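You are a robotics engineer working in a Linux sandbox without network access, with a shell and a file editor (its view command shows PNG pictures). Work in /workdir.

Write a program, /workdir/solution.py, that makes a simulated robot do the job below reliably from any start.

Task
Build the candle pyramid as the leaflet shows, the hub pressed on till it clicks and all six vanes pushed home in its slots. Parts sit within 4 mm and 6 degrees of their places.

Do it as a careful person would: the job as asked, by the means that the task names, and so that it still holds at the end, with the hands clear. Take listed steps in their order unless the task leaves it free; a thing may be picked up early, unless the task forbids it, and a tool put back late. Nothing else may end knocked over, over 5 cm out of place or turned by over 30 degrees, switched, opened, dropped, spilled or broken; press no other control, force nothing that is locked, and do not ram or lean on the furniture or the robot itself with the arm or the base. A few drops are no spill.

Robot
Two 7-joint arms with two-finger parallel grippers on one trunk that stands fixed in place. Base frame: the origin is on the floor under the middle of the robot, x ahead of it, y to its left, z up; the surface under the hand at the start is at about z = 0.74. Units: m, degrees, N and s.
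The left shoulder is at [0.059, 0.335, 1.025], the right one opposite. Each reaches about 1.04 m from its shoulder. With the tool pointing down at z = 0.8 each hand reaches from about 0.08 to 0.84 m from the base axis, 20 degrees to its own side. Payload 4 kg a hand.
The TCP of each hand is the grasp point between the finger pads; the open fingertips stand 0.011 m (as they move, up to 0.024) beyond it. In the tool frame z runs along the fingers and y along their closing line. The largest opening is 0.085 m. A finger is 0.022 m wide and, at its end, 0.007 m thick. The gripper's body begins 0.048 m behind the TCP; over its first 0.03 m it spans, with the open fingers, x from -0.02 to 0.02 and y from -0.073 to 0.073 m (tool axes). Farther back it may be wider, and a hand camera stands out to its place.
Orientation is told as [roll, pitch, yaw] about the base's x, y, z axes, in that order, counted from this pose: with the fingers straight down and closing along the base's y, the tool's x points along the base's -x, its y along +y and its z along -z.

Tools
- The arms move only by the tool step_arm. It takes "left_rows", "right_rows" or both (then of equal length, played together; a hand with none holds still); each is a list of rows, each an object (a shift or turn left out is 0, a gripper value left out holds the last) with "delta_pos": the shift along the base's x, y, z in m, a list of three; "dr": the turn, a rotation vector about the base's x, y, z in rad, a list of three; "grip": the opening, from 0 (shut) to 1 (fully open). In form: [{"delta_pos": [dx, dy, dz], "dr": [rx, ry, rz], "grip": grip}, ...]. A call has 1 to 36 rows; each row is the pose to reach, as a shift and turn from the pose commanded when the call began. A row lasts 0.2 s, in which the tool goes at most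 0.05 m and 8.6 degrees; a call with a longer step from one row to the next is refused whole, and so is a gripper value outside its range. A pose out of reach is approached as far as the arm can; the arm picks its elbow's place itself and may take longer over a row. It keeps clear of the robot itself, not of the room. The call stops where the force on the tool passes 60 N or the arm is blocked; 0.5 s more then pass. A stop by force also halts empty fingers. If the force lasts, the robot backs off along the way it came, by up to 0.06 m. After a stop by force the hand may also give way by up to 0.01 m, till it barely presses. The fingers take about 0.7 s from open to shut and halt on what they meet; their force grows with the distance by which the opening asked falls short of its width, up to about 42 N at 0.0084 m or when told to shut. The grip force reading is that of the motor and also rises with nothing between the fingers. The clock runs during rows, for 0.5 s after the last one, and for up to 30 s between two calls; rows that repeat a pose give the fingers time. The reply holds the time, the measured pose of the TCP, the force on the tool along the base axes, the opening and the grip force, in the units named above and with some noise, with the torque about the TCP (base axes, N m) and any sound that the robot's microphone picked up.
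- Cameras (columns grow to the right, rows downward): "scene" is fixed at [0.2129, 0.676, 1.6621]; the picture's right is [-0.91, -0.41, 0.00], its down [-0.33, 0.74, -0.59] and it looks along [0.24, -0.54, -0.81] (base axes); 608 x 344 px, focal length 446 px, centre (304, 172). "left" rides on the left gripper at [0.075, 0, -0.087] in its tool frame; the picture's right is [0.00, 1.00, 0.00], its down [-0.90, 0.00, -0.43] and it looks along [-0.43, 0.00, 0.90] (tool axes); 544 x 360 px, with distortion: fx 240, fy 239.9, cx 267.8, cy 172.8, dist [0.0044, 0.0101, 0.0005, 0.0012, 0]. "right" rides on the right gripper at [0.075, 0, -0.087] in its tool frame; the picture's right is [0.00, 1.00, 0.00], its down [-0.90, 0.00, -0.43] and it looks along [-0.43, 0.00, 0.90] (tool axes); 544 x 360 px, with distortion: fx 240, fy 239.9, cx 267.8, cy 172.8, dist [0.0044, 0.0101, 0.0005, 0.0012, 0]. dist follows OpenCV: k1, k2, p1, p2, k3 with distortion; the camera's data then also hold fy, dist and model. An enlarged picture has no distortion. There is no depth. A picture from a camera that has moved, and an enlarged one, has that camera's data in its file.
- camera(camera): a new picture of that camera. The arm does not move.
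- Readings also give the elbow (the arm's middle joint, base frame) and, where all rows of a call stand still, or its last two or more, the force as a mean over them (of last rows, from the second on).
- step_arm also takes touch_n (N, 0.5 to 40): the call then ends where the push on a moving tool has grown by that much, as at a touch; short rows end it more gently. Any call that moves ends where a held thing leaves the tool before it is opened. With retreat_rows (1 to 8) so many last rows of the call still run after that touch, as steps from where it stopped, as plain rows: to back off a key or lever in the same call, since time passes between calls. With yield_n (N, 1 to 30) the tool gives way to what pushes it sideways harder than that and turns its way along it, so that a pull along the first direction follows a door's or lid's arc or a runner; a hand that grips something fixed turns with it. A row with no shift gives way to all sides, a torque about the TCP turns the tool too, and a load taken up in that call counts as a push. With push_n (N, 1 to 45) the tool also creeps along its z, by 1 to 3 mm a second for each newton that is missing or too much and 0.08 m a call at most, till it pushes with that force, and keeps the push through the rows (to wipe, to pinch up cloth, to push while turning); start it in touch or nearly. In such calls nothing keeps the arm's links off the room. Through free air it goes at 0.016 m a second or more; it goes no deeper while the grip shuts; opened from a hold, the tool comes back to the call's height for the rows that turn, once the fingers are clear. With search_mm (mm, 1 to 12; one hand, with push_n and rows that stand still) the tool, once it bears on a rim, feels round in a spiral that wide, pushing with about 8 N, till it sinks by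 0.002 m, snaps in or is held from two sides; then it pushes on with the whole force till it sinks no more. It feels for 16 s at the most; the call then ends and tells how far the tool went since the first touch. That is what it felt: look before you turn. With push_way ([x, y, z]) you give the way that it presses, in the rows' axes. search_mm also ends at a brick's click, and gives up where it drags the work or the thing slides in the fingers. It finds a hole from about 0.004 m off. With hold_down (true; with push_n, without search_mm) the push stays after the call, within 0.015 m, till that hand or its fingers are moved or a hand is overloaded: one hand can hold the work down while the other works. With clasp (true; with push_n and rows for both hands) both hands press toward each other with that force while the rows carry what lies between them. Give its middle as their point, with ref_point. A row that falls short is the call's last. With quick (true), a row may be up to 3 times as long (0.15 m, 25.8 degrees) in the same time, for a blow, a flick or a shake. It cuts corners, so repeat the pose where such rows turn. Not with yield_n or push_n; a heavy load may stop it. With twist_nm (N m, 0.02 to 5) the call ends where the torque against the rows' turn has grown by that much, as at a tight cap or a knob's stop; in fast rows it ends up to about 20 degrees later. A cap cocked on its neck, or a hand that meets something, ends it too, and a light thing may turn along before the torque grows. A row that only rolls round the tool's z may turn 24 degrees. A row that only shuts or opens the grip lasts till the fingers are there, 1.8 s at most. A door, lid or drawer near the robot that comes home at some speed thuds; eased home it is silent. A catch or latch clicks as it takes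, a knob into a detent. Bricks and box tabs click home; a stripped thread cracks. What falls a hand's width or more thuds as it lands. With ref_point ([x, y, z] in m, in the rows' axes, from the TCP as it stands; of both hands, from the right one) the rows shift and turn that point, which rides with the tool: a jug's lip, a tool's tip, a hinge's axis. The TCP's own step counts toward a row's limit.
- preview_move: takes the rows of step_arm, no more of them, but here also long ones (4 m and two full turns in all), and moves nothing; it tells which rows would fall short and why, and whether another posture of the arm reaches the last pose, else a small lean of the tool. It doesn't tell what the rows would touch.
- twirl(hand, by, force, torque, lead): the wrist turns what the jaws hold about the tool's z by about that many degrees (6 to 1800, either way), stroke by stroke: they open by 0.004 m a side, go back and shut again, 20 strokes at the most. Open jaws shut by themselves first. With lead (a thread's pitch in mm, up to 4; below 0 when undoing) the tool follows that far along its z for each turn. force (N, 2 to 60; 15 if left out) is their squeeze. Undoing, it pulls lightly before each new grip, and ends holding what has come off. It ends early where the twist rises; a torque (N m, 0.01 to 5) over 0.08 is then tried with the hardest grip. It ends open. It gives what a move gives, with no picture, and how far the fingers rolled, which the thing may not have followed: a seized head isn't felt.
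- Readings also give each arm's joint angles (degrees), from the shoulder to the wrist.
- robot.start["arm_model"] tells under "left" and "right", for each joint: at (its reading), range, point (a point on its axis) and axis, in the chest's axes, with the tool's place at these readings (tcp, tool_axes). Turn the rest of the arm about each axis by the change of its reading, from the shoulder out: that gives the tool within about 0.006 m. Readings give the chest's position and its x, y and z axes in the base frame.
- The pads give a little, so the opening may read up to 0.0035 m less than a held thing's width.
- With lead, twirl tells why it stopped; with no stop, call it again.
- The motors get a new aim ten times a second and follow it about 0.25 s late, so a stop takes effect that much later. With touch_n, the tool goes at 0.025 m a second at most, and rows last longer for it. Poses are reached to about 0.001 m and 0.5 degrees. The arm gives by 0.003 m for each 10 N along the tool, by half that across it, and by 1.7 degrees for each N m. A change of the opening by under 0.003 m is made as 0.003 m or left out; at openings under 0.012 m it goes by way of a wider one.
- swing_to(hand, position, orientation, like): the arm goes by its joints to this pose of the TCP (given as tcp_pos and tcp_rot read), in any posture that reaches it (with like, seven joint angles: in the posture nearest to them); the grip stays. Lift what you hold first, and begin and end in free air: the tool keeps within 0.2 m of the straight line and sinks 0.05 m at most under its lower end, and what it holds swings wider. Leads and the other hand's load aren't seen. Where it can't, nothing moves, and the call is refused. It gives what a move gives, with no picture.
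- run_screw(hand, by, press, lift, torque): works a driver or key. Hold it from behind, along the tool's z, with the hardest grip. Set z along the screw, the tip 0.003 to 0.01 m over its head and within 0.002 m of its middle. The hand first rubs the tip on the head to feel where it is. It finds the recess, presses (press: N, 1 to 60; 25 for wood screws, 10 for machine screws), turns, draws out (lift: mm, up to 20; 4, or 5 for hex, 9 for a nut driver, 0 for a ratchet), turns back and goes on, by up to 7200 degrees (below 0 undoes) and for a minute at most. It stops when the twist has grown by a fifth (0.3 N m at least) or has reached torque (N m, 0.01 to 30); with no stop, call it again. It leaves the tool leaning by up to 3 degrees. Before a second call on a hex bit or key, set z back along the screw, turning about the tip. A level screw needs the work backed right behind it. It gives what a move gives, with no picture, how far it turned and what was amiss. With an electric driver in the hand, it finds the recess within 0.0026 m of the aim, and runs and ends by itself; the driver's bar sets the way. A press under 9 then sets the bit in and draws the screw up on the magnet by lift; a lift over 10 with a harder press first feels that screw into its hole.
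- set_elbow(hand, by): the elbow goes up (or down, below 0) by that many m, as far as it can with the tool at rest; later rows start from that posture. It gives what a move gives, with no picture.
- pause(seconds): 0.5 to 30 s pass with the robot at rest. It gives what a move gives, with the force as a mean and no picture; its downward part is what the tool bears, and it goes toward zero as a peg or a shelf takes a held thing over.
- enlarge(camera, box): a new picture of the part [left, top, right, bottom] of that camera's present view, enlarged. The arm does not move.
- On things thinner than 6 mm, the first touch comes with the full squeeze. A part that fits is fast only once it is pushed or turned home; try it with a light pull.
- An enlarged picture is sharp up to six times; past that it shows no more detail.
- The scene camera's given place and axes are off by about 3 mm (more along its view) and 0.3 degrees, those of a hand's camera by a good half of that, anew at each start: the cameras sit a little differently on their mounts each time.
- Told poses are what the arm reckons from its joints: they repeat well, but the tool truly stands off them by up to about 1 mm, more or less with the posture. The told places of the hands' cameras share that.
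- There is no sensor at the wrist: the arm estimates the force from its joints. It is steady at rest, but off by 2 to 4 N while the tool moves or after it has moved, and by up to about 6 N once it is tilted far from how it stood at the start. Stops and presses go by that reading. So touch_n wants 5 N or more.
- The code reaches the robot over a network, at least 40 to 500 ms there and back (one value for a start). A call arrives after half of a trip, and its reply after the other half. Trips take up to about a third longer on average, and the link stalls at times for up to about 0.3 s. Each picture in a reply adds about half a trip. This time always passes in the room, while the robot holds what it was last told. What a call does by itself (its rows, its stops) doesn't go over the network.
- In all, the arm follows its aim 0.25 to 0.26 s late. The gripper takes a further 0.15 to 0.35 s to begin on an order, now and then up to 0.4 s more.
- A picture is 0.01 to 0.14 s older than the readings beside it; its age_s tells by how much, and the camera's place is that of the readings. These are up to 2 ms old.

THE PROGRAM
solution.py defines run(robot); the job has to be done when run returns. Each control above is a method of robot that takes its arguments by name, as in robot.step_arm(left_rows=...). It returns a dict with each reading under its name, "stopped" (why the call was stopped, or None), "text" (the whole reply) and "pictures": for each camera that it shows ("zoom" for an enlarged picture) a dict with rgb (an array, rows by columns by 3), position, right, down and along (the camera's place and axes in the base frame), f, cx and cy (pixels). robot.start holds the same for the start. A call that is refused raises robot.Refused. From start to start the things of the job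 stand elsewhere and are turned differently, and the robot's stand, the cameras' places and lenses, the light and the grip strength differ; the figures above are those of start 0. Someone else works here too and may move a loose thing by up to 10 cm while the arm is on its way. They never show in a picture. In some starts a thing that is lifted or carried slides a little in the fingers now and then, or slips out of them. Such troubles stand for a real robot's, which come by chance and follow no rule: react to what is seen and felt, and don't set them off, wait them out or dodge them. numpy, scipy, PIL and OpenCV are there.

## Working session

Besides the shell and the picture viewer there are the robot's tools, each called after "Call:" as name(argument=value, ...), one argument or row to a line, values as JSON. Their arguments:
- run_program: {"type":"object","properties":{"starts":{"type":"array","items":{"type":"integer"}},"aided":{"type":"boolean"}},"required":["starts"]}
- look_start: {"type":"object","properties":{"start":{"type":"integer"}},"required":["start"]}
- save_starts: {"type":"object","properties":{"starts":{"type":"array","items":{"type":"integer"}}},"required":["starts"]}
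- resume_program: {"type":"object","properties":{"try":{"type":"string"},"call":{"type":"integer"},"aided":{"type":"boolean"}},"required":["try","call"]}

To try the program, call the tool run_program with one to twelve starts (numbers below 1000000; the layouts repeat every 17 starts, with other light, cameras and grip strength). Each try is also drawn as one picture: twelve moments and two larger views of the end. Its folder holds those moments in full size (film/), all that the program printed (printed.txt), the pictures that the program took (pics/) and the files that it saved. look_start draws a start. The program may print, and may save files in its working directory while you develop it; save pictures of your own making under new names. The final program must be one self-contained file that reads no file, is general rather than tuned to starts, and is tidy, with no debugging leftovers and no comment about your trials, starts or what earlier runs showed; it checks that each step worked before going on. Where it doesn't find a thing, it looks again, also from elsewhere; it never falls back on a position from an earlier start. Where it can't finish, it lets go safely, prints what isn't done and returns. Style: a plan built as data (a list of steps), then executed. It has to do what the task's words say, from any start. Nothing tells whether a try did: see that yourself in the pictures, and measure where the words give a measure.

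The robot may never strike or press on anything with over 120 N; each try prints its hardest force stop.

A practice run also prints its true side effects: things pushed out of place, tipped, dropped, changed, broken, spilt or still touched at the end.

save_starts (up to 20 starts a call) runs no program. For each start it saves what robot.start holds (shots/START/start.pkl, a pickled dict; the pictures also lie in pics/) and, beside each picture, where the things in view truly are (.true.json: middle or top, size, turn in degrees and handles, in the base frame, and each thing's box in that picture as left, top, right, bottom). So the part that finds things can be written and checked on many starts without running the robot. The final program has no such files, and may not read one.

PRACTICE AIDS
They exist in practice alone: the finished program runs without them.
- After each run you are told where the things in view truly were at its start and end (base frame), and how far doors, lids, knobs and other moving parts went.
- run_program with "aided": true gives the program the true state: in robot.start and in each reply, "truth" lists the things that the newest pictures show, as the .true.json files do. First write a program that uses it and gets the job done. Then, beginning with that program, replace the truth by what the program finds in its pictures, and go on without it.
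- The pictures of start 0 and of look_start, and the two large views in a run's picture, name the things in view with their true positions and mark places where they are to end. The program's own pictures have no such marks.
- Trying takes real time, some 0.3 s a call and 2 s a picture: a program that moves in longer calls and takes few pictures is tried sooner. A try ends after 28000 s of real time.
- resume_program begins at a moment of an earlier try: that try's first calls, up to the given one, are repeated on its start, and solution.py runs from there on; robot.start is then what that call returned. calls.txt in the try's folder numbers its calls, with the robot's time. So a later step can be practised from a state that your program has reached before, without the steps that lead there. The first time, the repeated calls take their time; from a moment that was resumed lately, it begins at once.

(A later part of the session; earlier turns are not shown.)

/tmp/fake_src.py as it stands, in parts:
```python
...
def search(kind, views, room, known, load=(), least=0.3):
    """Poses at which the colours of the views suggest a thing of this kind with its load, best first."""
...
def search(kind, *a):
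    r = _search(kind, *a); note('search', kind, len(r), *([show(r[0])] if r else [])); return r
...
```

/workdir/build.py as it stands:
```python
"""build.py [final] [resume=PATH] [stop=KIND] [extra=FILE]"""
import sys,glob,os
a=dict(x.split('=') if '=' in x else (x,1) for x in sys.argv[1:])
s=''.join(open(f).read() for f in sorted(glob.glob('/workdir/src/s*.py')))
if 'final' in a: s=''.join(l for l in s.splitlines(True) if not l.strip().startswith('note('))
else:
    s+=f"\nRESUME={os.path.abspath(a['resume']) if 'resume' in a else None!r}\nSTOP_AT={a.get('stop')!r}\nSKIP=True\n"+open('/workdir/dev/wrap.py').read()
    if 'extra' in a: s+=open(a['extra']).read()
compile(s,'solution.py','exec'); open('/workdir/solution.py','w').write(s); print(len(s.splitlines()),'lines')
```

Call:
run_program(
  starts=[52,53,54,55,56,57,58,59],
)

```text
start 52: the program ran to its end; ended at 1423 s after 870 calls; force stops 0; side effects: none; picture: runs/034_start52/film.png
truly, at the start (base frame, m): pyramid base middle [0.468, 0.0, 0.758], turned 96.0 degrees; pyramid turntable middle [0.466, 0.531, 0.844], turned 72.0 degrees; skep figure middle [0.561, 0.483, 0.762], turned -38.0 degrees; apple tree figure middle [0.636, 0.289, 0.773], turned -114.0 degrees; turned post middle [0.463, 0.435, 0.844], turned -96.0 degrees; beeswax candle middle [0.378, 0.444, 0.79], turned -96.0 degrees; turned post middle [0.456, 0.371, 0.844], turned -96.0 degrees; beeswax candle middle [0.371, 0.38, 0.79], turned -96.0 degrees; turned post middle [0.449, 0.308, 0.844], turned -96.0 degrees; beeswax candle middle [0.365, 0.317, 0.79], turned -96.0 degrees; turned post middle [0.442, 0.244, 0.844], turned -96.0 degrees; beeswax candle middle [0.358, 0.253, 0.79], turned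 -96.0 degrees; pyramid cross middle [0.472, -0.325, 0.77], turned -81.0 degrees; pyramid vane middle [0.359, -0.24, 0.771], turned -81.0 degrees; pyramid vane middle [0.379, -0.363, 0.771], turned -81.0 degrees; pyramid vane middle [0.313, -0.247, 0.771], turned -81.0 degrees
truly, at the end (base frame, m): pyramid base middle [0.469, 0.001, 0.758], turned 96.0 degrees; pyramid turntable middle [0.469, 0.001, 0.862], turned -75.0 degrees; skep figure middle [0.462, 0.03, 0.805], turned -13.0 degrees; apple tree figure middle [0.477, -0.028, 0.815], turned -57.0 degrees; turned post middle [0.537, 0.009, 0.845], turned -174.0 degrees; beeswax candle middle [0.525, 0.071, 0.793], turned -38.0 degrees; turned post middle [0.477, -0.067, 0.845], turned -144.0 degrees; beeswax candle middle [0.414, -0.069, 0.793], turned 112.0 degrees; turned post middle [0.401, -0.007, 0.845], turned -54.0 degrees; beeswax candle middle [0.4, 0.057, 0.793], turned 67.0 degrees; turned post middle [0.462, 0.069, 0.845], turned -69.0 degrees; beeswax candle middle [0.539, -0.055, 0.793], turned -99.0 degrees; pyramid cross middle [0.47, 0.001, 0.926], turned -84.0 degrees; pyramid vane middle [0.462, 0.068, 0.961], turned 96.0 degrees; pyramid vane middle [0.408, 0.029, 0.961], turned 156.0 degrees; pyramid vane middle [0.476, -0.065, 0.961], turned -84.0 degrees

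start 53: the program ran to its end; ended at 1497 s after 970 calls; force stops 0; side effects: none; picture: runs/034_start53/film.png
truly, at the start (base frame, m): pyramid base middle [0.527, 0.07, 0.758], turned -88.0 degrees; pyramid turntable middle [0.712, 0.463, 0.838], turned 104.0 degrees; skep figure middle [0.362, 0.06, 0.762], turned 31.0 degrees; apple tree figure middle [0.294, 0.235, 0.773], turned 35.0 degrees; turned post middle [0.5, 0.476, 0.844], turned -85.0 degrees; beeswax candle middle [0.415, 0.468, 0.79], turned -85.0 degrees; turned post middle [0.506, 0.412, 0.844], turned -85.0 degrees; beeswax candle middle [0.421, 0.404, 0.79], turned -85.0 degrees; turned post middle [0.512, 0.349, 0.844], turned -85.0 degrees; beeswax candle middle [0.427, 0.341, 0.79], turned -85.0 degrees; turned post middle [0.518, 0.285, 0.844], turned -85.0 degrees; beeswax candle middle [0.433, 0.277, 0.79], turned -85.0 degrees; pyramid cross middle [0.515, -0.266, 0.77], turned -92.0 degrees; pyramid vane middle [0.421, -0.16, 0.771], turned -92.0 degrees; pyramid vane middle [0.416, -0.285, 0.771], turned -92.0 degrees; pyramid vane middle [0.374, -0.159, 0.771], turned -92.0 degrees
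truly, at the end (base frame, m): pyramid base middle [0.529, 0.07, 0.758], turned -88.0 degrees; pyramid turntable middle [0.529, 0.07, 0.862], turned 93.0 degrees; skep figure middle [0.528, 0.1, 0.805], turned 106.0 degrees; apple tree figure middle [0.53, 0.04, 0.815], turned -11.0 degrees; turned post middle [0.597, 0.072, 0.845], turned -133.0 degrees; beeswax candle middle [0.589, 0.135, 0.793], turned -43.0 degrees; turned post middle [0.526, 0.138, 0.845], turned -118.0 degrees; beeswax candle middle [0.468, 0.005, 0.793], turned 123.0 degrees; turned post middle [0.461, 0.068, 0.845], turned -28.0 degrees; beeswax candle middle [0.464, 0.131, 0.795], turned 32.0 degrees; turned post middle [0.531, 0.002, 0.845], turned -73.0 degrees; beeswax candle middle [0.594, 0.009, 0.793], turned -73.0 degrees; pyramid cross middle [0.529, 0.07, 0.925], turned -88.0 degrees; pyramid vane middle [0.587, 0.038, 0.961], turned -29.0 degrees; pyramid vane middle [0.53, 0.004, 0.961], turned -89.0 degrees; pyramid vane middle [0.528, 0.137, 0.961], turned 91.0 degrees

start 54: the program ran to its end; ended at 1734 s after 980 calls; force stops 0; side effects: none; picture: runs/034_start54/film.png
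truly, at the start (base frame, m): pyramid base middle [0.495, 0.005, 0.758], turned -77.0 degrees; pyramid turntable middle [0.474, 0.504, 0.844], turned -161.0 degrees; skep figure middle [0.261, 0.115, 0.762], turned -126.0 degrees; apple tree figure middle [0.556, 0.347, 0.767], turned -42.0 degrees; turned post middle [0.419, 0.418, 0.844], turned -94.0 degrees; beeswax candle middle [0.334, 0.425, 0.79], turned -94.0 degrees; turned post middle [0.414, 0.355, 0.844], turned -94.0 degrees; beeswax candle middle [0.33, 0.361, 0.79], turned -94.0 degrees; turned post middle [0.41, 0.291, 0.844], turned -94.0 degrees; beeswax candle middle [0.325, 0.297, 0.79], turned -94.0 degrees; turned post middle [0.405, 0.227, 0.844], turned -94.0 degrees; beeswax candle middle [0.32, 0.233, 0.79], turned -94.0 degrees; pyramid cross middle [0.465, -0.39, 0.77], turned -113.0 degrees; pyramid vane middle [0.414, -0.258, 0.771], turned -113.0 degrees; pyramid vane middle [0.366, -0.373, 0.771], turned -113.0 degrees; pyramid vane middle [0.371, -0.239, 0.771], turned -113.0 degrees
truly, at the end (base frame, m): pyramid base middle [0.498, 0.005, 0.758], turned -77.0 degrees; pyramid turntable middle [0.497, 0.006, 0.862], turned 14.0 degrees; skep figure middle [0.526, 0.013, 0.805], turned -108.0 degrees; apple tree figure middle [0.468, -0.001, 0.815], turned 137.0 degrees; turned post middle [0.564, 0.021, 0.845], turned -62.0 degrees; beeswax candle middle [0.544, 0.081, 0.793], turned -31.0 degrees; turned post middle [0.482, 0.072, 0.845], turned -91.0 degrees; beeswax candle middle [0.45, -0.07, 0.793], turned 118.0 degrees; turned post middle [0.432, -0.01, 0.845], turned -47.0 degrees; beeswax candle middle [0.421, 0.053, 0.793], turned 73.0 degrees; turned post middle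 [0.513, -0.061, 0.845], turned -61.0 degrees; beeswax candle middle [0.573, -0.04, 0.793], turned -62.0 degrees; pyramid cross middle [0.498, 0.005, 0.926], turned -77.0 degrees; pyramid vane middle [0.562, 0.021, 0.961], turned 13.0 degrees; pyramid vane middle [0.544, -0.044, 0.96], turned -47.0 degrees; pyramid vane middle [0.478, -0.058, 0.961], turned -107.0 degrees

start 55: the program ran to its end; ended at 1408 s after 910 calls; force stops 0; side effects: none; picture: runs/034_start55/film.png
truly, at the start (base frame, m): pyramid base middle [0.364, -0.021, 0.758], turned 4.0 degrees; pyramid turntable middle [0.529, 0.501, 0.838], turned 177.0 degrees; skep figure middle [0.461, 0.327, 0.777], turned 151.0 degrees; apple tree figure middle [0.578, 0.134, 0.773], turned 6.0 degrees; turned post middle [0.38, 0.407, 0.844], turned -89.0 degrees; beeswax candle middle [0.295, 0.405, 0.79], turned -89.0 degrees; turned post middle [0.381, 0.343, 0.844], turned -89.0 degrees; beeswax candle middle [0.296, 0.341, 0.79], turned -89.0 degrees; turned post middle [0.382, 0.279, 0.844], turned -89.0 degrees; beeswax candle middle [0.297, 0.277, 0.79], turned -89.0 degrees; turned post middle [0.384, 0.215, 0.844], turned -89.0 degrees; beeswax candle middle [0.299, 0.213, 0.79], turned -89.0 degrees; pyramid cross middle [0.546, -0.365, 0.77], turned -93.0 degrees; pyramid vane middle [0.453, -0.258, 0.771], turned -93.0 degrees; pyramid vane middle [0.447, -0.383, 0.771], turned -93.0 degrees; pyramid vane middle [0.407, -0.256, 0.771], turned -93.0 degrees
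truly, at the end (base frame, m): pyramid base middle [0.365, -0.02, 0.758], turned 4.0 degrees; pyramid turntable middle [0.364, -0.02, 0.862], turned 3.0 degrees; skep figure middle [0.334, -0.021, 0.805], turned 101.0 degrees; apple tree figure middle [0.395, -0.019, 0.815], turned -99.0 degrees; turned post middle [0.369, -0.089, 0.845], turned -146.0 degrees; beeswax candle middle [0.306, -0.088, 0.793], turned 109.0 degrees; turned post middle [0.297, -0.025, 0.845], turned -86.0 degrees; beeswax candle middle [0.297, 0.038, 0.793], turned 64.0 degrees; turned post middle [0.36, 0.047, 0.845], turned -56.0 degrees; beeswax candle middle [0.423, 0.046, 0.793], turned -26.0 degrees; turned post middle [0.433, -0.016, 0.845], turned -55.0 degrees; beeswax candle middle [0.432, -0.079, 0.793], turned -57.0 degrees; pyramid cross middle [0.365, -0.021, 0.926], turned -86.0 degrees; pyramid vane middle [0.327, 0.035, 0.961], turned 124.0 degrees; pyramid vane middle [0.298, -0.025, 0.961], turned -176.0 degrees; pyramid vane middle [0.402, -0.075, 0.961], turned -56.0 degrees

start 56: the program ran to its end; ended at 1374 s after 930 calls; force stops 0; side effects: none; picture: runs/034_start56/film.png
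truly, at the start (base frame, m): pyramid base middle [0.403, -0.027, 0.758], turned 180.0 degrees; pyramid turntable middle [0.456, 0.428, 0.844], turned 12.0 degrees; skep figure middle [0.55, 0.136, 0.777], turned -61.0 degrees; apple tree figure middle [0.346, 0.418, 0.773], turned -105.0 degrees; turned post middle [0.419, 0.338, 0.844], turned -91.0 degrees; beeswax candle middle [0.334, 0.34, 0.79], turned -91.0 degrees; turned post middle [0.418, 0.274, 0.844], turned -91.0 degrees; beeswax candle middle [0.333, 0.276, 0.79], turned -91.0 degrees; turned post middle [0.417, 0.21, 0.844], turned -91.0 degrees; beeswax candle middle [0.332, 0.212, 0.79], turned -91.0 degrees; turned post middle [0.416, 0.146, 0.844], turned -91.0 degrees; beeswax candle middle [0.331, 0.148, 0.79], turned -91.0 degrees; pyramid cross middle [0.497, -0.35, 0.77], turned -81.0 degrees; pyramid vane middle [0.385, -0.264, 0.771], turned -81.0 degrees; pyramid vane middle [0.404, -0.388, 0.771], turned -81.0 degrees; pyramid vane middle [0.338, -0.271, 0.771], turned -81.0 degrees
truly, at the end (base frame, m): pyramid base middle [0.404, -0.025, 0.758], turned 180.0 degrees; pyramid turntable middle [0.404, -0.025, 0.862], turned 0.0 degrees; skep figure middle [0.374, -0.026, 0.805], turned -84.0 degrees; turned post middle [0.336, -0.025, 0.845], turned -75.0 degrees; beeswax candle middle [0.34, -0.088, 0.793], turned 120.0 degrees; turned post middle [0.404, -0.093, 0.845], turned -75.0 degrees; beeswax candle middle [0.341, 0.039, 0.793], turned 75.0 degrees; turned post middle [0.404, 0.043, 0.845], turned -105.0 degrees; beeswax candle middle [0.466, -0.088, 0.793], turned -44.0 degrees; turned post middle [0.472, -0.026, 0.845], turned -60.0 degrees; beeswax candle middle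 [0.467, 0.038, 0.793], turned -29.0 degrees; pyramid cross middle [0.404, -0.025, 0.925], turned -90.0 degrees; pyramid vane middle [0.338, -0.026, 0.961], turned -180.0 degrees; pyramid vane middle [0.372, -0.083, 0.961], turned -120.0 degrees; pyramid vane middle [0.471, -0.025, 0.961], turned 0.0 degrees; pyramid vane middle [0.37, 0.032, 0.961], turned 120.0 degrees

start 57: the program ran to its end; ended at 1837 s after 982 calls; force stops 0; side effects: none; picture: runs/034_start57/film.png
truly, at the start (base frame, m): pyramid base middle [0.529, -0.121, 0.758], turned -99.0 degrees; pyramid turntable middle [0.619, 0.348, 0.844], turned 111.0 degrees; skep figure middle [0.282, 0.125, 0.753], turned 63.0 degrees; apple tree figure middle [0.299, 0.035, 0.773], turned -37.0 degrees; turned post middle [0.428, 0.317, 0.844], turned -85.0 degrees; beeswax candle middle [0.343, 0.31, 0.79], turned -85.0 degrees; turned post middle [0.433, 0.253, 0.844], turned -85.0 degrees; beeswax candle middle [0.348, 0.246, 0.79], turned -85.0 degrees; turned post middle [0.438, 0.189, 0.844], turned -85.0 degrees; beeswax candle middle [0.354, 0.182, 0.79], turned -85.0 degrees; turned post middle [0.444, 0.126, 0.844], turned -85.0 degrees; beeswax candle middle [0.359, 0.119, 0.79], turned -85.0 degrees; pyramid cross middle [0.601, -0.451, 0.77], turned -92.0 degrees; pyramid vane middle [0.506, -0.346, 0.771], turned -92.0 degrees; pyramid vane middle [0.502, -0.471, 0.771], turned -92.0 degrees; pyramid vane middle [0.459, -0.345, 0.771], turned -92.0 degrees
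truly, at the end (base frame, m): pyramid base middle [0.531, -0.121, 0.758], turned -99.0 degrees; pyramid turntable middle [0.531, -0.121, 0.862], turned 171.0 degrees; skep figure middle [0.501, -0.116, 0.805], turned 35.0 degrees; apple tree figure middle [0.56, -0.126, 0.815], turned 12.0 degrees; turned post middle [0.464, -0.11, 0.845], turned 172.0 degrees; beeswax candle middle [0.459, -0.173, 0.793], turned -114.0 degrees; turned post middle [0.52, -0.188, 0.845], turned -83.0 degrees; beeswax candle middle [0.479, -0.049, 0.793], turned 35.0 degrees; turned post middle [0.542, -0.054, 0.845], turned -129.0 degrees; beeswax candle middle [0.603, -0.069, 0.793], turned -10.0 degrees; turned post middle [0.598, -0.132, 0.845], turned -159.0 degrees; beeswax candle middle [0.583, -0.193, 0.793], turned -84.0 degrees; pyramid cross middle [0.531, -0.121, 0.925], turned -99.0 degrees; pyramid vane middle [0.596, -0.132, 0.961], turned -10.0 degrees; pyramid vane middle [0.554, -0.183, 0.961], turned -70.0 degrees; pyramid vane middle [0.488, -0.173, 0.961], turned -130.0 degrees

start 58: the program ran to its end; ended at 1289 s after 832 calls; force stops 0; side effects: none; picture: runs/034_start58/film.png
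truly, at the start (base frame, m): pyramid base middle [0.494, -0.046, 0.758], turned -90.0 degrees; pyramid turntable middle [0.58, 0.416, 0.838], turned -159.0 degrees; skep figure middle [0.387, 0.419, 0.762], turned -13.0 degrees; apple tree figure middle [0.292, 0.091, 0.773], turned 45.0 degrees; turned post middle [0.465, 0.339, 0.844], turned -88.0 degrees; beeswax candle middle [0.38, 0.336, 0.79], turned -88.0 degrees; turned post middle [0.467, 0.275, 0.844], turned -88.0 degrees; beeswax candle middle [0.382, 0.272, 0.79], turned -88.0 degrees; turned post middle [0.469, 0.211, 0.844], turned -88.0 degrees; beeswax candle middle [0.384, 0.208, 0.79], turned -88.0 degrees; turned post middle [0.471, 0.147, 0.844], turned -88.0 degrees; beeswax candle middle [0.386, 0.144, 0.79], turned -88.0 degrees; pyramid cross middle [0.553, -0.369, 0.77], turned -95.0 degrees; pyramid vane middle [0.465, -0.259, 0.771], turned -95.0 degrees; pyramid vane middle [0.454, -0.383, 0.771], turned -95.0 degrees; pyramid vane middle [0.418, -0.255, 0.771], turned -95.0 degrees
truly, at the end (base frame, m): pyramid base middle [0.494, -0.045, 0.758], turned -90.0 degrees; pyramid turntable middle [0.495, -0.045, 0.862], turned 1.0 degrees; skep figure middle [0.524, -0.045, 0.805], turned -23.0 degrees; apple tree figure middle [0.464, -0.046, 0.815], turned -104.0 degrees; turned post middle [0.426, -0.046, 0.845], turned -60.0 degrees; beeswax candle middle [0.432, 0.017, 0.793], turned 30.0 degrees; turned post middle [0.494, 0.023, 0.845], turned -60.0 degrees; beeswax candle middle [0.431, -0.109, 0.793], turned 121.0 degrees; turned post middle [0.495, -0.113, 0.845], turned -119.0 degrees; beeswax candle middle [0.557, 0.018, 0.793], turned -16.0 degrees; turned post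 middle [0.562, -0.045, 0.845], turned -68.0 degrees; beeswax candle middle [0.558, -0.108, 0.793], turned -72.0 degrees; pyramid cross middle [0.495, -0.046, 0.925], turned -89.0 degrees; pyramid vane middle [0.428, -0.045, 0.961], turned 180.0 degrees; pyramid vane middle [0.461, -0.103, 0.961], turned -120.0 degrees; pyramid vane middle [0.561, -0.045, 0.961], turned 0.0 degrees

start 59: the program ran to its end; ended at 2020 s after 1038 calls; force stops 0; side effects: none; picture: runs/034_start59/film.png
truly, at the start (base frame, m): pyramid base middle [0.497, 0.001, 0.758], turned -88.0 degrees; pyramid turntable middle [0.659, 0.404, 0.844], turned 149.0 degrees; skep figure middle [0.696, 0.275, 0.753], turned 91.0 degrees; apple tree figure middle [0.6, 0.142, 0.752], turned 144.0 degrees; turned post middle [0.472, 0.387, 0.844], turned -80.0 degrees; beeswax candle middle [0.388, 0.373, 0.79], turned -80.0 degrees; turned post middle [0.483, 0.324, 0.844], turned -80.0 degrees; beeswax candle middle [0.399, 0.31, 0.79], turned -80.0 degrees; turned post middle [0.494, 0.261, 0.844], turned -80.0 degrees; beeswax candle middle [0.41, 0.247, 0.79], turned -80.0 degrees; turned post middle [0.504, 0.198, 0.844], turned -80.0 degrees; beeswax candle middle [0.42, 0.183, 0.79], turned -80.0 degrees; pyramid cross middle [0.581, -0.33, 0.77], turned -73.0 degrees; pyramid vane middle [0.458, -0.261, 0.771], turned -73.0 degrees; pyramid vane middle [0.494, -0.38, 0.771], turned -73.0 degrees; pyramid vane middle [0.413, -0.274, 0.771], turned -73.0 degrees
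truly, at the end (base frame, m): pyramid base middle [0.499, 0.001, 0.758], turned -88.0 degrees; pyramid turntable middle [0.498, 0.001, 0.862], turned -178.0 degrees; skep figure middle [0.529, 0.002, 0.805], turned -47.0 degrees; apple tree figure middle [0.468, 0.0, 0.815], turned -167.0 degrees; turned post middle [0.431, -0.001, 0.845], turned -58.0 degrees; beeswax candle middle [0.434, 0.063, 0.793], turned 32.0 degrees; turned post middle [0.497, 0.07, 0.845], turned -103.0 degrees; beeswax candle middle [0.437, -0.064, 0.793], turned 121.0 degrees; turned post middle [0.501, -0.066, 0.845], turned -134.0 degrees; beeswax candle middle [0.56, 0.066, 0.793], turned -13.0 degrees; turned post middle [0.567, 0.003, 0.845], turned -58.0 degrees; beeswax candle middle [0.564, -0.06, 0.793], turned -43.0 degrees; pyramid cross middle [0.499, 0.001, 0.926], turned -88.0 degrees; pyramid vane middle [0.432, 0.0, 0.961], turned -179.0 degrees; pyramid vane middle [0.466, -0.057, 0.961], turned -119.0 degrees; pyramid vane middle [0.464, 0.059, 0.961], turned 121.0 degrees
```

```bash
cd /workdir && cp -r src /tmp/src_034 && python3 build.py final && cp solution.py /tmp/final_034.py && python3 build.py && python3 dev/sm.py 034 | cut -c1-220; cat runs/034_start*/printed.txt
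```

```text
2349 lines
2468 lines
034_start52 [870 1423s c104] vanes 0.2/36 1.0/37 -0.3/34 0.2/36 -0.1/37 -0.3/38 | turn 0.2,-0.0,0° tree 0.5,-0.4,1° skep 0.4,0.6,0° post 0.6,1.4,1° cros 0.8,-1.1,0° cand 0.6,1.7,1° hub 0.2,0.1,0°
   [140 315s] touch post [0.8  0.27 4.41]
034_start53 [970 1497s c90] vanes -0.1/38 -0.1/37 0.4/34 0.7/37 -0.0/32 -0.1/36 | turn 0.7,-0.3,0° tree 0.3,0.3,1° skep 0.3,0.8,0° post 0.3,-1.0,0° cros 0.4,-1.8,0° cand 0.6,2.7,1° hub 0.8,0.2,0°
   [58 126s] touch turntable [ 0.23 -0.04 17.13]
   [311 594s] touch candle [0.19 0.15 5.12]
034_start54 [980 1734s c109] vanes -0.3/33 1.7/43 -0.3/42 0.9/41 -0.1/34 0.4/36 | turn 0.3,-0.4,0° tree 0.3,0.6,0° skep 0.5,0.5,0° post 0.3,-1.2,0° cros 0.5,-1.4,0° cand 0.7,1.8,1° hub 0.2,0.0,0°
   [443 898s] vane: there is no free way for the vane | in go_to_seat < bring < slot_in < carry_out < work < run < run 
034_start55 [910 1408s c101] vanes -0.1/35 -0.1/31 0.5/35 -0.1/35 -0.0/35 -0.2/41 | turn 0.5,-0.4,0° tree 0.5,0.1,0° skep 0.3,0.6,0° post 0.5,-0.9,0° cros 0.7,-1.4,0° cand 0.6,0.6,1° hub 0.6,0.4,0°
034_start56 [930 1374s c99] vanes 0.1/30 0.2/32 -0.1/33 0.1/34 0.7/34 -0.0/33 | turn 0.7,-0.5,0° tree 0.9,0.5,0° skep 0.7,0.3,0° post 0.4,-1.0,0° cros 0.6,-1.4,0° cand 0.6,1.0,0° hub 0.6,0.6,0°
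034_start57 [982 1837s c111] vanes -0.1/36 0.4/37 -0.3/29 -0.0/33 0.2/36 0.0/39 | turn 0.2,-0.3,0° tree 1.0,0.6,0° skep 0.4,0.5,0° post 0.7,-1.2,0° cros 0.5,-1.8,0° cand 0.5,0.7,1° hub 0.4,-0.2,0°
034_start58 [832 1289s c90] vanes -0.3/35 -0.4/33 0.4/36 -0.0/35 -0.3/33 -0.4/35 | turn 0.2,-0.7,0° tree 1.0,0.1,1° skep 0.2,0.8,0° post 0.8,-1.5,0° cros 0.5,-1.4,0° cand 0.8,0.5,1° hub 0.1,-0.2,0°
034_start59 [1038 2019s c113] vanes -0.3/33 -0.2/35 -0.2/41 -0.8/36 -1.0/33 -1.1/34 | turn 0.3,0.3,0° tree 0.4,-0.2,0° skep 0.7,0.1,2° post 0.6,0.8,0° cros 0.4,-1.9,0° cand 0.6,1.8,1° hub 0.4,-0.1,0°
   [117 302s] skep: the skep has to be grasped anew | in hand_over < carry_out < work < run < run < <module> < _run_c
   [149 393s] skep: the skep is not seen in the fingers | in find_in_hand < sight < <lambda> < bring < build_in < carry_o
   [345 827s] touch candle [-0.66  0.83 12.31]
```

View /workdir/runs/034_start56/film.png

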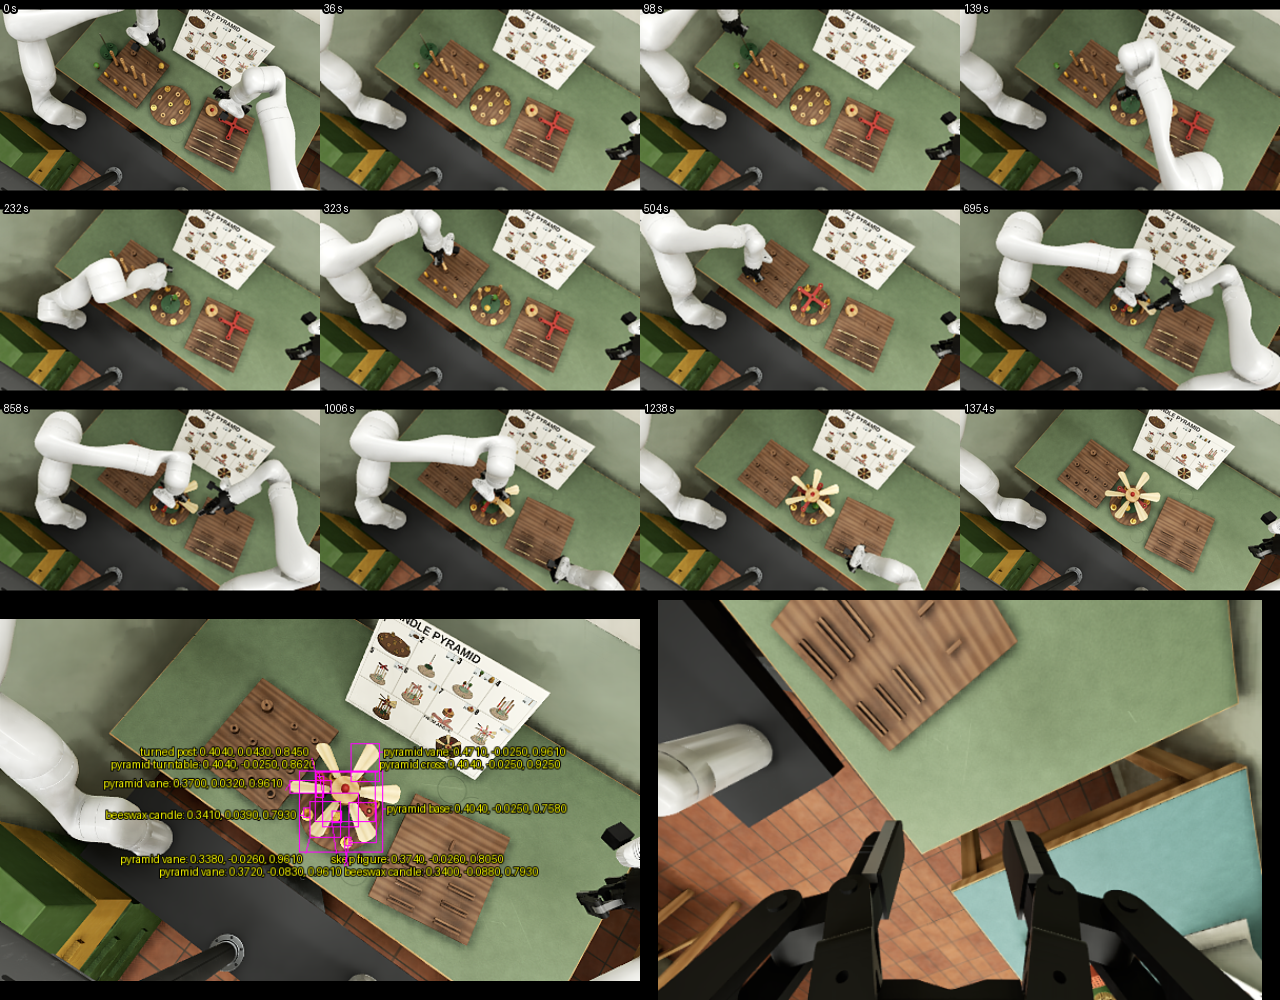

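```bash
cd /workdir && cat dev/lr.sh; grep -n -E "STEP vane|vane rel|eased" runs/034_start54/log.txt | sed -n 1,40p | cut -c1-130
```

```text
#!/bin/bash
# lr.sh RUN FROM TO [width]: log lines of these calls, with moves
awk -v a=$2 -v b=$3 '{n=substr($1,2)+0; if (n>=a && n<=b) print}' /workdir/runs/$1/log.txt | sed -E 's/ [0-9]+s c[0-9]+\]/]/; s/ q \[[-0-9 ]*\]//; s/views \[[0-9, ]*\] //; s/ +/ /g; s/\[ /[/g; s/step_arm //; s/the force on the tool changed.*/TOUCH/; s/, / /g' | cut -c1-${4:-150}
454:[347 745s c66] ===== STEP vane
509:[387 807s c67] eased [-1.1 -0.4 -0.3] [ 0.3  0.3 13.9] [ 0.2 -0.7 -1. ]
515:[389 807s c68] vane rel [5.35 0.25 0.29] [ 0.07 -0.57 -0.89] 0.83 yaw 90.2
537:[396 818s c68] eased [-0.2 -1.4  2.6] [-0.7  1.6 12.3] [ 0.1  0.3 -2. ]
545:[400 821s c68] vane rel [-0.23 -0.05 -0.27] [ 0.16 -0.61  0.61] 0.79 yaw 90.3
578:[412 840s c68] eased [-1.  -1.1  0.9] [-0.6  2.5 11.7] [-0.2 -0.2 -2.8]
585:[415 842s c68] vane rel [-0.27 -0.05  0.28] [ 1.04 -0.57  0.58] 0.85 yaw 93.3
590:[419 850s c68] ===== STEP vane
628:[453 920s c71] ===== STEP vane
668:[479 960s c72] eased [-1.1  0.8 -0.8] [ 0.3  1.4 12.8] [ 0.1 -0.1 -0.3]
674:[481 960s c73] vane rel [14.64 -0.38  0.24] [0.22 0.76 0.36] 0.73 yaw 136.4
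690:[486 968s c73] eased [ 0.8 -0.9  0.9] [-0.1  2.1 13.5] [ 0.5 -0.9 -1.3]
696:[488 968s c73] vane rel [ 6.73 -0.09  0.27] [ 0.68  0.62 -0.34] 0.68 yaw 135.1
724:[497 981s c73] eased [-0.6 -0.7  2.4] [-1.3  1.6 14.1] [-0.2 -0.2 -1.9]
732:[501 985s c73] vane rel [ 4.34  0.3  -0.04] [ 0.81  0.45 -0.45] 0.69 yaw 134.3
768:[514 1005s c73] eased [-0.9 -0.1 -0.3] [ 0.5  3.  12.5] [ 0.2  0.1 -2.1]
776:[518 1008s c74] vane rel [ 3.35  0.29 -0.01] [ 1.04  0.96 -0.96] 0.66 yaw 133.8
817:[532 1028s c74] eased [-0.4 -0.2 -0.2] [-0.7  0.3 16. ] [ 0.   0.2 -1.9]
824:[535 1029s c74] vane rel [ 2.98  0.38 -0.1 ] [ 0.75  0.77 -0.78] 0.68 yaw 133.0
865:[549 1049s c74] eased [-2.6 -0.4 -0.7] [ 1.1  0.6 16.2] [ 0.3  0.8 -2. ]
872:[552 1051s c75] vane rel [ 3.01  0.28 -0.15] [ 0.86  0.77 -0.78] 0.65 yaw 132.5
916:[567 1073s c75] eased [-0.1 -0.6 -0.5] [-0.1  1.  16. ] [ 0.   0.1 -1.7]
923:[570 1074s c76] vane rel [ 1.72  0.19 -0.07] [ 0.83  0.34 -0.34] 0.65 yaw 131.7
928:[574 1082s c76] ===== STEP vane
980:[611 1151s c79] eased [-0.2  0.9  1. ] [ 0.1 -1.3 13.7] [ 0.1  0.1 -0.7]
986:[613 1151s c79] vane rel [ 8.8  -0.48  0.25] [-0.73 -0.04  0.2 ] 0.61 yaw -169.3
1017:[623 1166s c79] eased [-0.4 -0.6  1.5] [ 0.4  0.4 12.7] [-0.7 -0.9 -1.2]
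1025:[627 1169s c79] vane rel [ 2.84  0.02 -0.1 ] [ 0.1  -0.14  0.14] 0.62 yaw -169.5
1064:[641 1190s c80] eased [-1.1 -0.3  1.3] [ 0.5  2.3 12.7] [ 0.1  0.  -2. ]
1071:[644 1191s c80] vane rel [ 1.06 -0.11 -0.38] [ 0.84 -0.68  0.68] 0.67 yaw -167.7
1115:[659 1212s c80] eased [0.6 1.  0.3] [-0.6  1.2 12.5] [ 0.2  0.3 -2.7]
1122:[662 1214s c80] vane rel [-0.26 -0.29  0.05] [ 0.94 -0.27  0.27] 0.69 yaw -161.6
1127:[666 1222s c80] ===== STEP vane
1184:[710 1298s c85] eased [-2.   1.7 -0.1] [ 0.6  0.9 12.8] [ 0.  -0.1 -0.5]
1190:[712 1298s c86] vane rel [14.62 -0.38  0.54] [ 0.24 -0.24 -0.62] 0.65 yaw -114.8
1206:[717 1306s c86] eased [ 0.9 -0.7 -0.3] [-0.1  0.3 12.1] [ 0.1 -0.3 -0.9]
1212:[719 1306s c86] vane rel [8.08 0.01 0.23] [ 0.75 -0.22 -1.35] 0.64 yaw -114.7
1243:[729 1321s c86] eased [-0.4 -2.7  3.6] [-1.4  1.1 14. ] [-0.7 -0.3 -1.3]
1251:[733 1324s c86] vane rel [ 4.11  0.21 -0.27] [-0.08  0.11 -0.11] 0.70 yaw -115.7
1290:[747 1344s c86] eased [-1.4 -1.2  1. ] [ 0.2  0.6 12.3] [-0.3  0.2 -2.1]
```

```bash
cd /workdir && dev/lr.sh 034_start53 305 320 170; echo; grep -E "turntable" runs/034_start52/log.txt | tail -6 | cut -c1-200
```

```text
[305] . left 6 [0.4596 0.1322 0.8521] [0.0 -12.0 -58.0] F [-0.5 2.6 0.9] w 0.0141 
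[306] find_in_hand[2] candle q 0.77 n 64 moved [-1.75 2.51 2.26] [-1.18 -1.01 0.12] -> [459.56 132.23 796.6 ] tilt 1.5@131 yaw 32.1
[306] fit base q 0.51 n 526 moved [0.21 -0.03 0. ] [0. -0.02 -0.05] -> [526.44 70.1 740.36] tilt 0.0@-150 yaw 2.0
[307] . left 3 {'touch_n': 10} [0.4605 0.1326 0.8357] [0.0 -12.0 -57.9] F [0.4 1.0 1.6] w 0.0141 
[308] . left 2 {'touch_n': 10} [0.4616 0.1318 0.8361] [-0.7 -11.8 -57.8] F [-0.2 0.6 0.8] w 0.0141 
[309] . left 2 {'touch_n': 10} [0.4607 0.1323 0.8363] [0.0 -12.0 -58.0] F [0.1 0.1 1.0] w 0.0141 
[310] . left 2 {'touch_n': 10} [0.4608 0.1323 0.8362] [-0.5 -12.3 -57.9] F [-0.3 0.7 1.1] w 0.0141 
[311] . left 10 {'touch_n': 8} [0.4611 0.1322 0.8212] [-0.2 -12.2 -57.9] F [-2.0 0.2 1.8] w 0.0141 stopped in row 7 (left hand): TOUCH
[311] touch candle [0.19 0.15 5.12]
[312] . left 8 {'push_n': 10} [0.4613 0.1315 0.8182] [-0.2 -12.2 -57.9] F [-1.8 2.3 8.4] w 0.0141 
[312] pushed candle 10 [0.39 -0.55 2.12] 
[313] . left 2 [0.4609 0.1319 0.8175] [-0.2 -12.4 -58.0] F [-1.0 0.2 6.0] w 0.0141 
[315] . left 1 0.28352941176470586 [0.4614 0.1326 0.8148] [-0.2 -12.4 -58.0] F [0.6 0.4 0.8] w 0.0244 
[316] . left 6 [0.453 0.1453 0.8838] [-0.2 -12.4 -58.0] F [-0.5 0.5 0.9] w 0.0244 
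[317] fit candle q 0.87 n 151 moved [-0.42 0.78 2.67] [-0.84 -0.34 -0. ] -> [461.12 131.05 761.03] tilt 0.9@114 yaw 32.0
[317] left at [-0.04 0.34 2.67] tilt 0.9@80 yaw -0.0
[317] ===== STEP hub
[318] . left 10 [0.5018 0.1111 1.0425] [0.0 -24.8 -60.3] F [-0.8 0.4 0.6] w 0.0244 
[320] . left 21 [0.4748 0.0653 1.0745] [-4.5 17.1 153.7] F [-1.3 2.4 1.9] w 0.0244 

[115 267s c39] fit turntable q 0.17 n 243 views [115] moved [2.42 1.63 0.39] [-1.29  0.77  4.68] -> [463.83  -2.43 757.34] tilt 1.5@57 yaw -166.8
[115 267s c39] fit turntable q 0.17 n 240 views [115] moved [3.42 6.8  0.45] [-2.98  2.12 -4.6 ] -> [466.83  -3.89 757.59] tilt 3.6@51 yaw -176.1
[115 267s c39] fit turntable q 0.25 n 232 views [115] moved [-4.06  5.2   0.24] [-2.59 -1.43 -5.81] -> [471.7   -3.7  757.29] tilt 2.9@115 yaw -177.2
[233 474s c48] fit turntable q 0.72 n 329 views [233] moved [-2.12  0.69 -0.15] [ 0.04 -0.69  1.29] -> [470.21  -0.66 756.96] tilt 0.5@-150 yaw -170.2
[330 662s c66] fit_turned turntable q 0.53 n 517 views [328, 330] moved [-0.03 -0.22 -0.25] [ 0.24  0.06 -9.67] -> [469.39   1.66 756.49] tilt 0.2@-82 yaw -179.8
[868 1420s c103] fit turntable q 0.47 n 233 views [860, 862, 865, 867] moved [ 1.07  2.14 -0.01] [-0.94  0.46 -1.08] -> [469.65   0.41 756.94] tilt 0.9@54 yaw 95.0
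```

```bash
cd /workdir && dev/lr.sh 034_start54 486 570 120 | grep -E "press|vane rel" | cut -c1-90
```

```text
[488] vane rel [6.73 -0.09 0.27] [0.68 0.62 -0.34] 0.68 yaw 135.1
[488] press 10.7 mm 0.0 N side 0.0 hub [0.5 -0.9 -0. ] down 14
[489] press 10.7 mm 2.3 N side 2.3 hub [0.9 -0.1 -0. ] down 13
[490] press 10.6 mm 7.1 N side 4.3 hub [1.4 0.9 -0. ] down 12
[491] press 10.4 mm 12.0 N side 3.2 hub [1.5 1.9 -0. ] down 11
[492] press 10.0 mm 17.5 N side 3.9 hub [1.1 1.5 -0. ] down 11
[493] press 9.6 mm 21.8 N side 2.7 hub [1.4 1. -0. ] down 11
[494] press 7.6 mm 23.7 N side 1.3 hub [0.8 0.8 -0. ] down 10
[495] press 4.0 mm 23.3 N side 2.7 hub [-0.2 -0.3 -0. ] down 10
[496] press -0.8 mm 24.2 N side 1.4 hub [-1.5 -0.8 -0. ] down 9
[501] vane rel [4.34 0.3 -0.04] [0.81 0.45 -0.45] 0.69 yaw 134.3
[503] press 26.3 mm 0.0 N side 0.0 hub [-0.1 0. -0. ] down 14
[504] press 23.9 mm 1.5 N side 0.6 hub [-0.1 -0.1 -0. ] down 14
[505] press 21.3 mm 0.9 N side 1.2 hub [-0.1 -0.1 -0. ] down 14
[506] press 19.6 mm 3.2 N side 2.2 hub [0.7 0.5 -0. ] down 13
[507] press 19.5 mm 5.8 N side 1.3 hub [1.5 0.6 -0. ] down 13
[508] press 18.7 mm 11.3 N side 1.0 hub [0.7 0.8 -0. ] down 12
[509] press 18.1 mm 16.0 N side 1.5 hub [0.4 1.3 -0. ] down 12
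[510] press 17.9 mm 19.9 N side 2.4 hub [0.3 0.9 -0. ] down 11
[511] press 17.9 mm 23.6 N side 2.5 hub [0.8 0.9 -0. ] down 11
[512] press 17.8 mm 29.0 N side 1.9 hub [0.9 1.4 -0. ] down 10
[513] press 17.8 mm 33.7 N side 2.8 hub [0.6 1.3 -0. ] down 9
[518] vane rel [3.35 0.29 -0.01] [1.04 0.96 -0.96] 0.66 yaw 133.8
[519] press 25.3 mm 0.0 N side 0.0 hub [0. -0.1 -0. ] down 17
[520] press 23.1 mm 0.2 N side 0.5 hub [0. -0.1 -0. ] down 17
[521] press 19.8 mm -0.6 N side 0.8 hub [0. -0.1 -0. ] down 17
[522] press 19.2 mm 2.9 N side 0.9 hub [0.6 0.4 -0. ] down 17
[523] press 18.7 mm 8.0 N side 2.6 hub [0.7 0.7 -0. ] down 17
[524] press 18.5 mm 12.6 N side 3.0 hub [0.6 1. -0. ] down 16
[525] press 18.4 mm 16.9 N side 4.1 hub [0.7 1.2 -0. ] down 16
[526] press 18.0 mm 21.1 N side 5.3 hub [0.4 0.8 -0. ] down 16
[527] press 18.1 mm 23.7 N side 2.5 hub [1.1 0.7 -0. ] down 15
[528] press 18.0 mm 30.3 N side 5.1 hub [0.7 1. -0. ] down 14
[529] press 18.1 mm 34.2 N side 5.1 hub [1.3 0.5 -0. ] down 13
[530] press 17.8 mm 37.3 N side 4.8 hub [0.9 0.7 -0. ] down 13
[531] press 17.8 mm 41.9 N side 3.8 hub [1.1 0.7 -0. ] down 12
[535] vane rel [2.98 0.38 -0.1 ] [0.75 0.77 -0.78] 0.68 yaw 133.0
[536] press 25.0 mm 0.0 N side 0.0 hub [-0.3 0. -0. ] down 17
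[537] press 22.1 mm 1.1 N side 0.7 hub [-0.3 0. -0. ] down 16
[538] press 19.2 mm 1.1 N side 0.4 hub [-0.3 -0.1 -0. ] down 16
[539] press 18.4 mm 4.2 N side 0.7 hub [0.2 0.5 -0. ] down 18
[540] press 18.2 mm 7.9 N side 1.1 hub [1. 0.9 -0. ] down 17
[541] press 18.0 mm 11.7 N side 1.8 hub [0.7 1.2 -0. ] down 16
[542] press 17.8 mm 15.8 N side 0.3 hub [0.5 1. -0. ] down 16
[543] press 17.7 mm 19.5 N side 1.7 hub [0.7 1.1 -0. ] down 16
[544] press 17.7 mm 24.5 N side 2.5 hub [0.7 1.4 -0. ] down 15
[545] press 17.6 mm 29.6 N side 3.6 hub [1.1 0.5 -0. ] down 14
[546] press 17.8 mm 33.8 N side 3.2 hub [1.1 0.8 -0. ] down 13
[547] press 17.3 mm 38.9 N side 2.1 hub [0.9 1.1 -0. ] down 12
[548] press 17.2 mm 43.7 N side 3.4 hub [0.6 0.9 -0. ] down 12
[552] vane rel [3.01 0.28 -0.15] [0.86 0.77 -0.78] 0.65 yaw 132.5
[553] press 25.0 mm 0.0 N side 0.0 hub [-0.7 0.2 -0. ] down 17
[554] press 22.2 mm 1.4 N side 1.0 hub [-0.5 0.1 -0. ] down 17
[555] press 19.6 mm 0.4 N side 1.5 hub [-0.4 0.1 -0. ] down 17
[556] press 18.1 mm 2.9 N side 0.9 hub [0.3 0.3 -0. ] down 17
[557] press 18.2 mm 6.2 N side 0.5 hub [1.1 0.8 -0. ] down 16
[558] press 18.1 mm 10.3 N side 2.3 hub [0.9 1.2 -0. ] down 16
[559] press 17.7 mm 15.7 N side 3.0 hub [0.1 1.3 -0. ] down 16
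[560] press 17.4 mm 19.9 N side 1.4 hub [0.5 0.9 -0. ] down 15
[561] press 17.4 mm 25.4 N side 1.4 hub [0.6 1.3 -0. ] down 13
[562] press 17.3 mm 28.7 N side 1.7 hub [0.5 0.7 -0. ] down 13
[563] press 17.1 mm 32.6 N side 2.7 hub [0.9 0.7 -0. ] down 12
[564] press 17.2 mm 36.7 N side 3.4 hub [1. 1.1 -0. ] down 11
[565] press 16.9 mm 40.8 N side 3.4 hub [0.8 0.8 -0. ] down 10
[566] press 16.8 mm 42.3 N side 0.1 hub [0.9 1. -0. ] down 10
[570] vane rel [1.72 0.19 -0.07] [0.83 0.34 -0.34] 0.65 yaw 131.7
```

```bash
cd /workdir && for k in turntable post cross candle; do echo $k; grep -h "pushed $k" runs/03[014]_start*/log.txt | sed -E 's/.*\[(.*)\].*/\1/' | awk '{printf "%.1f\n",$3}' | sort -n | tr '\n' ' ' | awk '{print "n",NF,"min",$1,"med",$(int(NF/2)),"top",$(NF-7),$(NF-6),$(NF-5),$(NF-4),$(NF-3),$(NF-2),$(NF-1),$NF}'; done; grep -h "^truly, at the end" runs/034_start5*/*.txt 2>/dev/null | head -1 | cut -c1-100; ls runs/034_start54
```

```text
turntable
n 24 min -1.3 med -0.3 top -0.1 -0.0 0.0 0.2 0.4 0.6 0.6 0.6
post
n 98 min -22.6 med -0.6 top 1.3 1.4 1.5 1.7 2.2 2.5 2.6 4.4
cross
n 24 min -4.3 med -1.9 top -1.6 -1.6 -1.5 -1.4 -1.3 -1.1 -1.1 -1.0
candle
n 96 min -1.1 med 0.0 top 1.2 1.2 1.2 1.7 1.7 2.1 2.1 2.4
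calls.txt
film
film.png
fits.pkl
log.txt
pics
printed.txt
solution.py
state_125.pkl
state_147.pkl
state_168.pkl
state_189.pkl
state_209.pkl
state_231.pkl
state_250.pkl
state_271.pkl
state_292.pkl
state_314.pkl
state_347.pkl
state_39.pkl
state_419.pkl
state_447.pkl
state_453.pkl
state_574.pkl
state_666.pkl
state_69.pkl
state_772.pkl
state_847.pkl
state_96.pkl
state_978.pkl
```

```bash
cd /workdir && cat > dev/vp.py <<'E'
"""per vane: (push reached -> mm left) for each press"""
import sys,re,glob
for d in sorted(sum((glob.glob(f'/workdir/runs/{r}_start*') for r in sys.argv[1:]),[])):
    out=[];cur=None;push=None
    for l in open(d+'/log.txt'):
        if 'STEP vane' in l: cur=[]; out.append(cur)
        m=re.search(r'press (\S+) mm (\S+) N',l)
        if m: push=max(push or 0,float(m[2]))
        m=re.search(r'vane rel \[\s*(\S+)',l)
        if m and cur is not None and push is not None: cur.append(f'{push:.0f}>{float(m[1]):.1f}'); push=None
    print(d[-11:],' | '.join(' '.join(c[-5:]) for c in out if c))
E
python3 dev/vp.py 031 034
```

```text
031_start42 13>5.1 30>4.3 35>2.7 42>2.7 39>0.3 | 7>9.4 31>3.5 36>1.2
031_start45 10>6.3 31>5.2 38>4.2 44>2.7 40>-0.3 | 12>14.6 11>9.2 31>2.4 38>1.5 | 5>9.9 32>3.3 36>2.1 0>1.9 37>-0.2 | 13>7.1 31>5.6 34>4.9 42>3.3 37>-0.1 | 11>14.9 18>5.2 31>4.2 34>2.6 39>-0.2 | 3>10.0 27>0.0 2>-0.6
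031_start46 12>14.7 12>7.1 20>-1.0 33>-1.0 | 9>8.8 20>-0.5 2>-0.6 | 4>7.2 20>-1.1 2>1.1 | 9>7.8 20>0.6 1>2.4 33>-1.5 | 10>7.3 18>-1.2 28>-1.1 | 11>14.2 13>5.6 18>2.2 27>1.2
031_start47 8>6.9 21>2.3 31>-0.1 | 10>9.4 20>6.2 33>2.0 32>-0.1
031_start48 13>14.3 7>8.6 20>-0.4 33>-0.2 | 9>5.3 18>1.7 34>0.3 | 10>6.7 19>-0.1 33>-0.3 | 14>15.0 13>6.4 19>-0.2 36>-0.4 | 8>7.6 20>3.0 33>1.6 40>-0.4 | 13>13.8 9>10.0 21>-0.3 37>-0.6
031_start49 10>9.3 20>2.9 37>2.1 43>2.2 38>-0.0 | 9>10.0 21>0.4 35>0.7 | 9>10.4 20>1.4 34>-0.1 | 8>9.3 19>0.4 34>-0.0 | 5>10.3 19>0.2 33>0.0 | 7>8.6 19>0.4 33>0.1
031_start50 7>10.1 19>0.8 37>-0.4 | 8>8.7 19>3.7 35>2.7 38>0.3 | 10>14.1 12>7.2 18>0.8 34>0.6 | 9>9.1 21>-0.0 33>0.1 | 6>10.4 18>0.3 32>-0.0 | 8>9.2 21>0.1 32>0.2
031_start51 4>8.6 19>0.1 34>0.1 | 5>9.5 22>-0.3 34>0.2 | 11>9.5 21>0.2 34>0.2 | 6>8.1 23>0.0 34>-0.1 | 5>9.1 22>2.4 34>-0.1 | 6>9.9 22>0.2 34>0.2
034_start52 11>9.3 21>-0.2 37>0.2 | 12>14.8 13>7.4 20>2.0 38>1.9 37>1.0 | 9>5.8 16>-1.2 34>-0.3 | 16>14.1 10>10.0 20>0.7 36>0.2 | 8>8.6 20>2.2 34>2.2 37>-0.1 | 12>14.4 8>5.8 20>-0.3 38>-0.3
034_start53 11>9.8 18>3.6 34>2.5 39>-0.1 | 6>9.5 22>5.2 36>5.1 38>-0.1 | 11>14.6 11>10.5 21>0.4 34>0.4 | 12>11.7 21>2.2 37>0.7 | 8>10.8 20>5.9 32>-0.0 | 9>6.0 20>3.2 33>2.6 33>0.1 37>-0.1
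034_start54 9>5.3 23>-0.2 33>-0.3 | 24>4.3 34>3.4 42>3.0 44>3.0 42>1.7 | 8>8.8 26>2.8 37>1.1 42>-0.3 | 10>14.6 9>8.1 24>4.1 34>2.9 41>0.9 | 8>8.9 23>0.2 35>-0.1 | 10>6.0 21>3.6 34>2.1 36>0.4
034_start55 9>8.9 26>0.4 36>-0.1 | 10>16.8 10>13.4 10>10.1 30>5.5 31>-0.1 | 8>8.5 26>2.1 35>0.5 | 26>2.8 35>1.6 31>-0.1 32>-0.1 32>-0.1 | 6>8.3 27>1.2 36>-0.0 | 10>9.2 26>2.6 37>0.9 41>-0.2
034_start56 7>9.7 20>0.2 30>0.1 | 18>2.9 32>1.8 31>0.1 29>0.1 29>0.2 | 13>14.5 7>8.2 18>0.6 34>-0.1 | 18>2.9 34>1.8 33>0.1 31>-0.0 34>0.1 | 9>7.0 20>0.4 34>0.7 | 6>10.0 19>0.0 33>-0.0
034_start57 6>9.1 20>-0.0 37>-0.1 | 9>8.6 19>4.8 35>3.9 38>0.4 | 19>0.3 28>-0.2 27>-0.2 28>-0.2 29>-0.3 | 6>7.2 19>0.4 33>-0.0 | 10>13.6 9>7.2 22>1.1 37>0.2 | 12>13.8 9>10.8 22>5.3 36>1.7 40>0.0
034_start58 10>7.7 22>-0.3 35>-0.3 | 11>13.1 9>7.8 19>-0.0 34>-0.4 | 16>13.5 14>10.1 23>0.4 36>0.4 | 8>7.7 18>0.8 35>-0.0 | 10>14.4 9>8.4 18>-0.1 34>-0.3 | 11>14.0 8>10.6 19>-0.1 36>-0.4
034_start59 15>14.7 20>6.5 30>-0.5 33>-0.3 | 10>9.5 22>1.8 36>-0.2 | 12>15.0 18>3.4 20>1.9 37>0.9 42>-0.2 | 13>16.5 6>9.3 23>-0.9 36>-0.8 | 10>13.1 7>7.3 20>-1.1 34>-1.0 | 19>4.0 34>3.8 33>1.2 34>-0.5 33>-1.1
```

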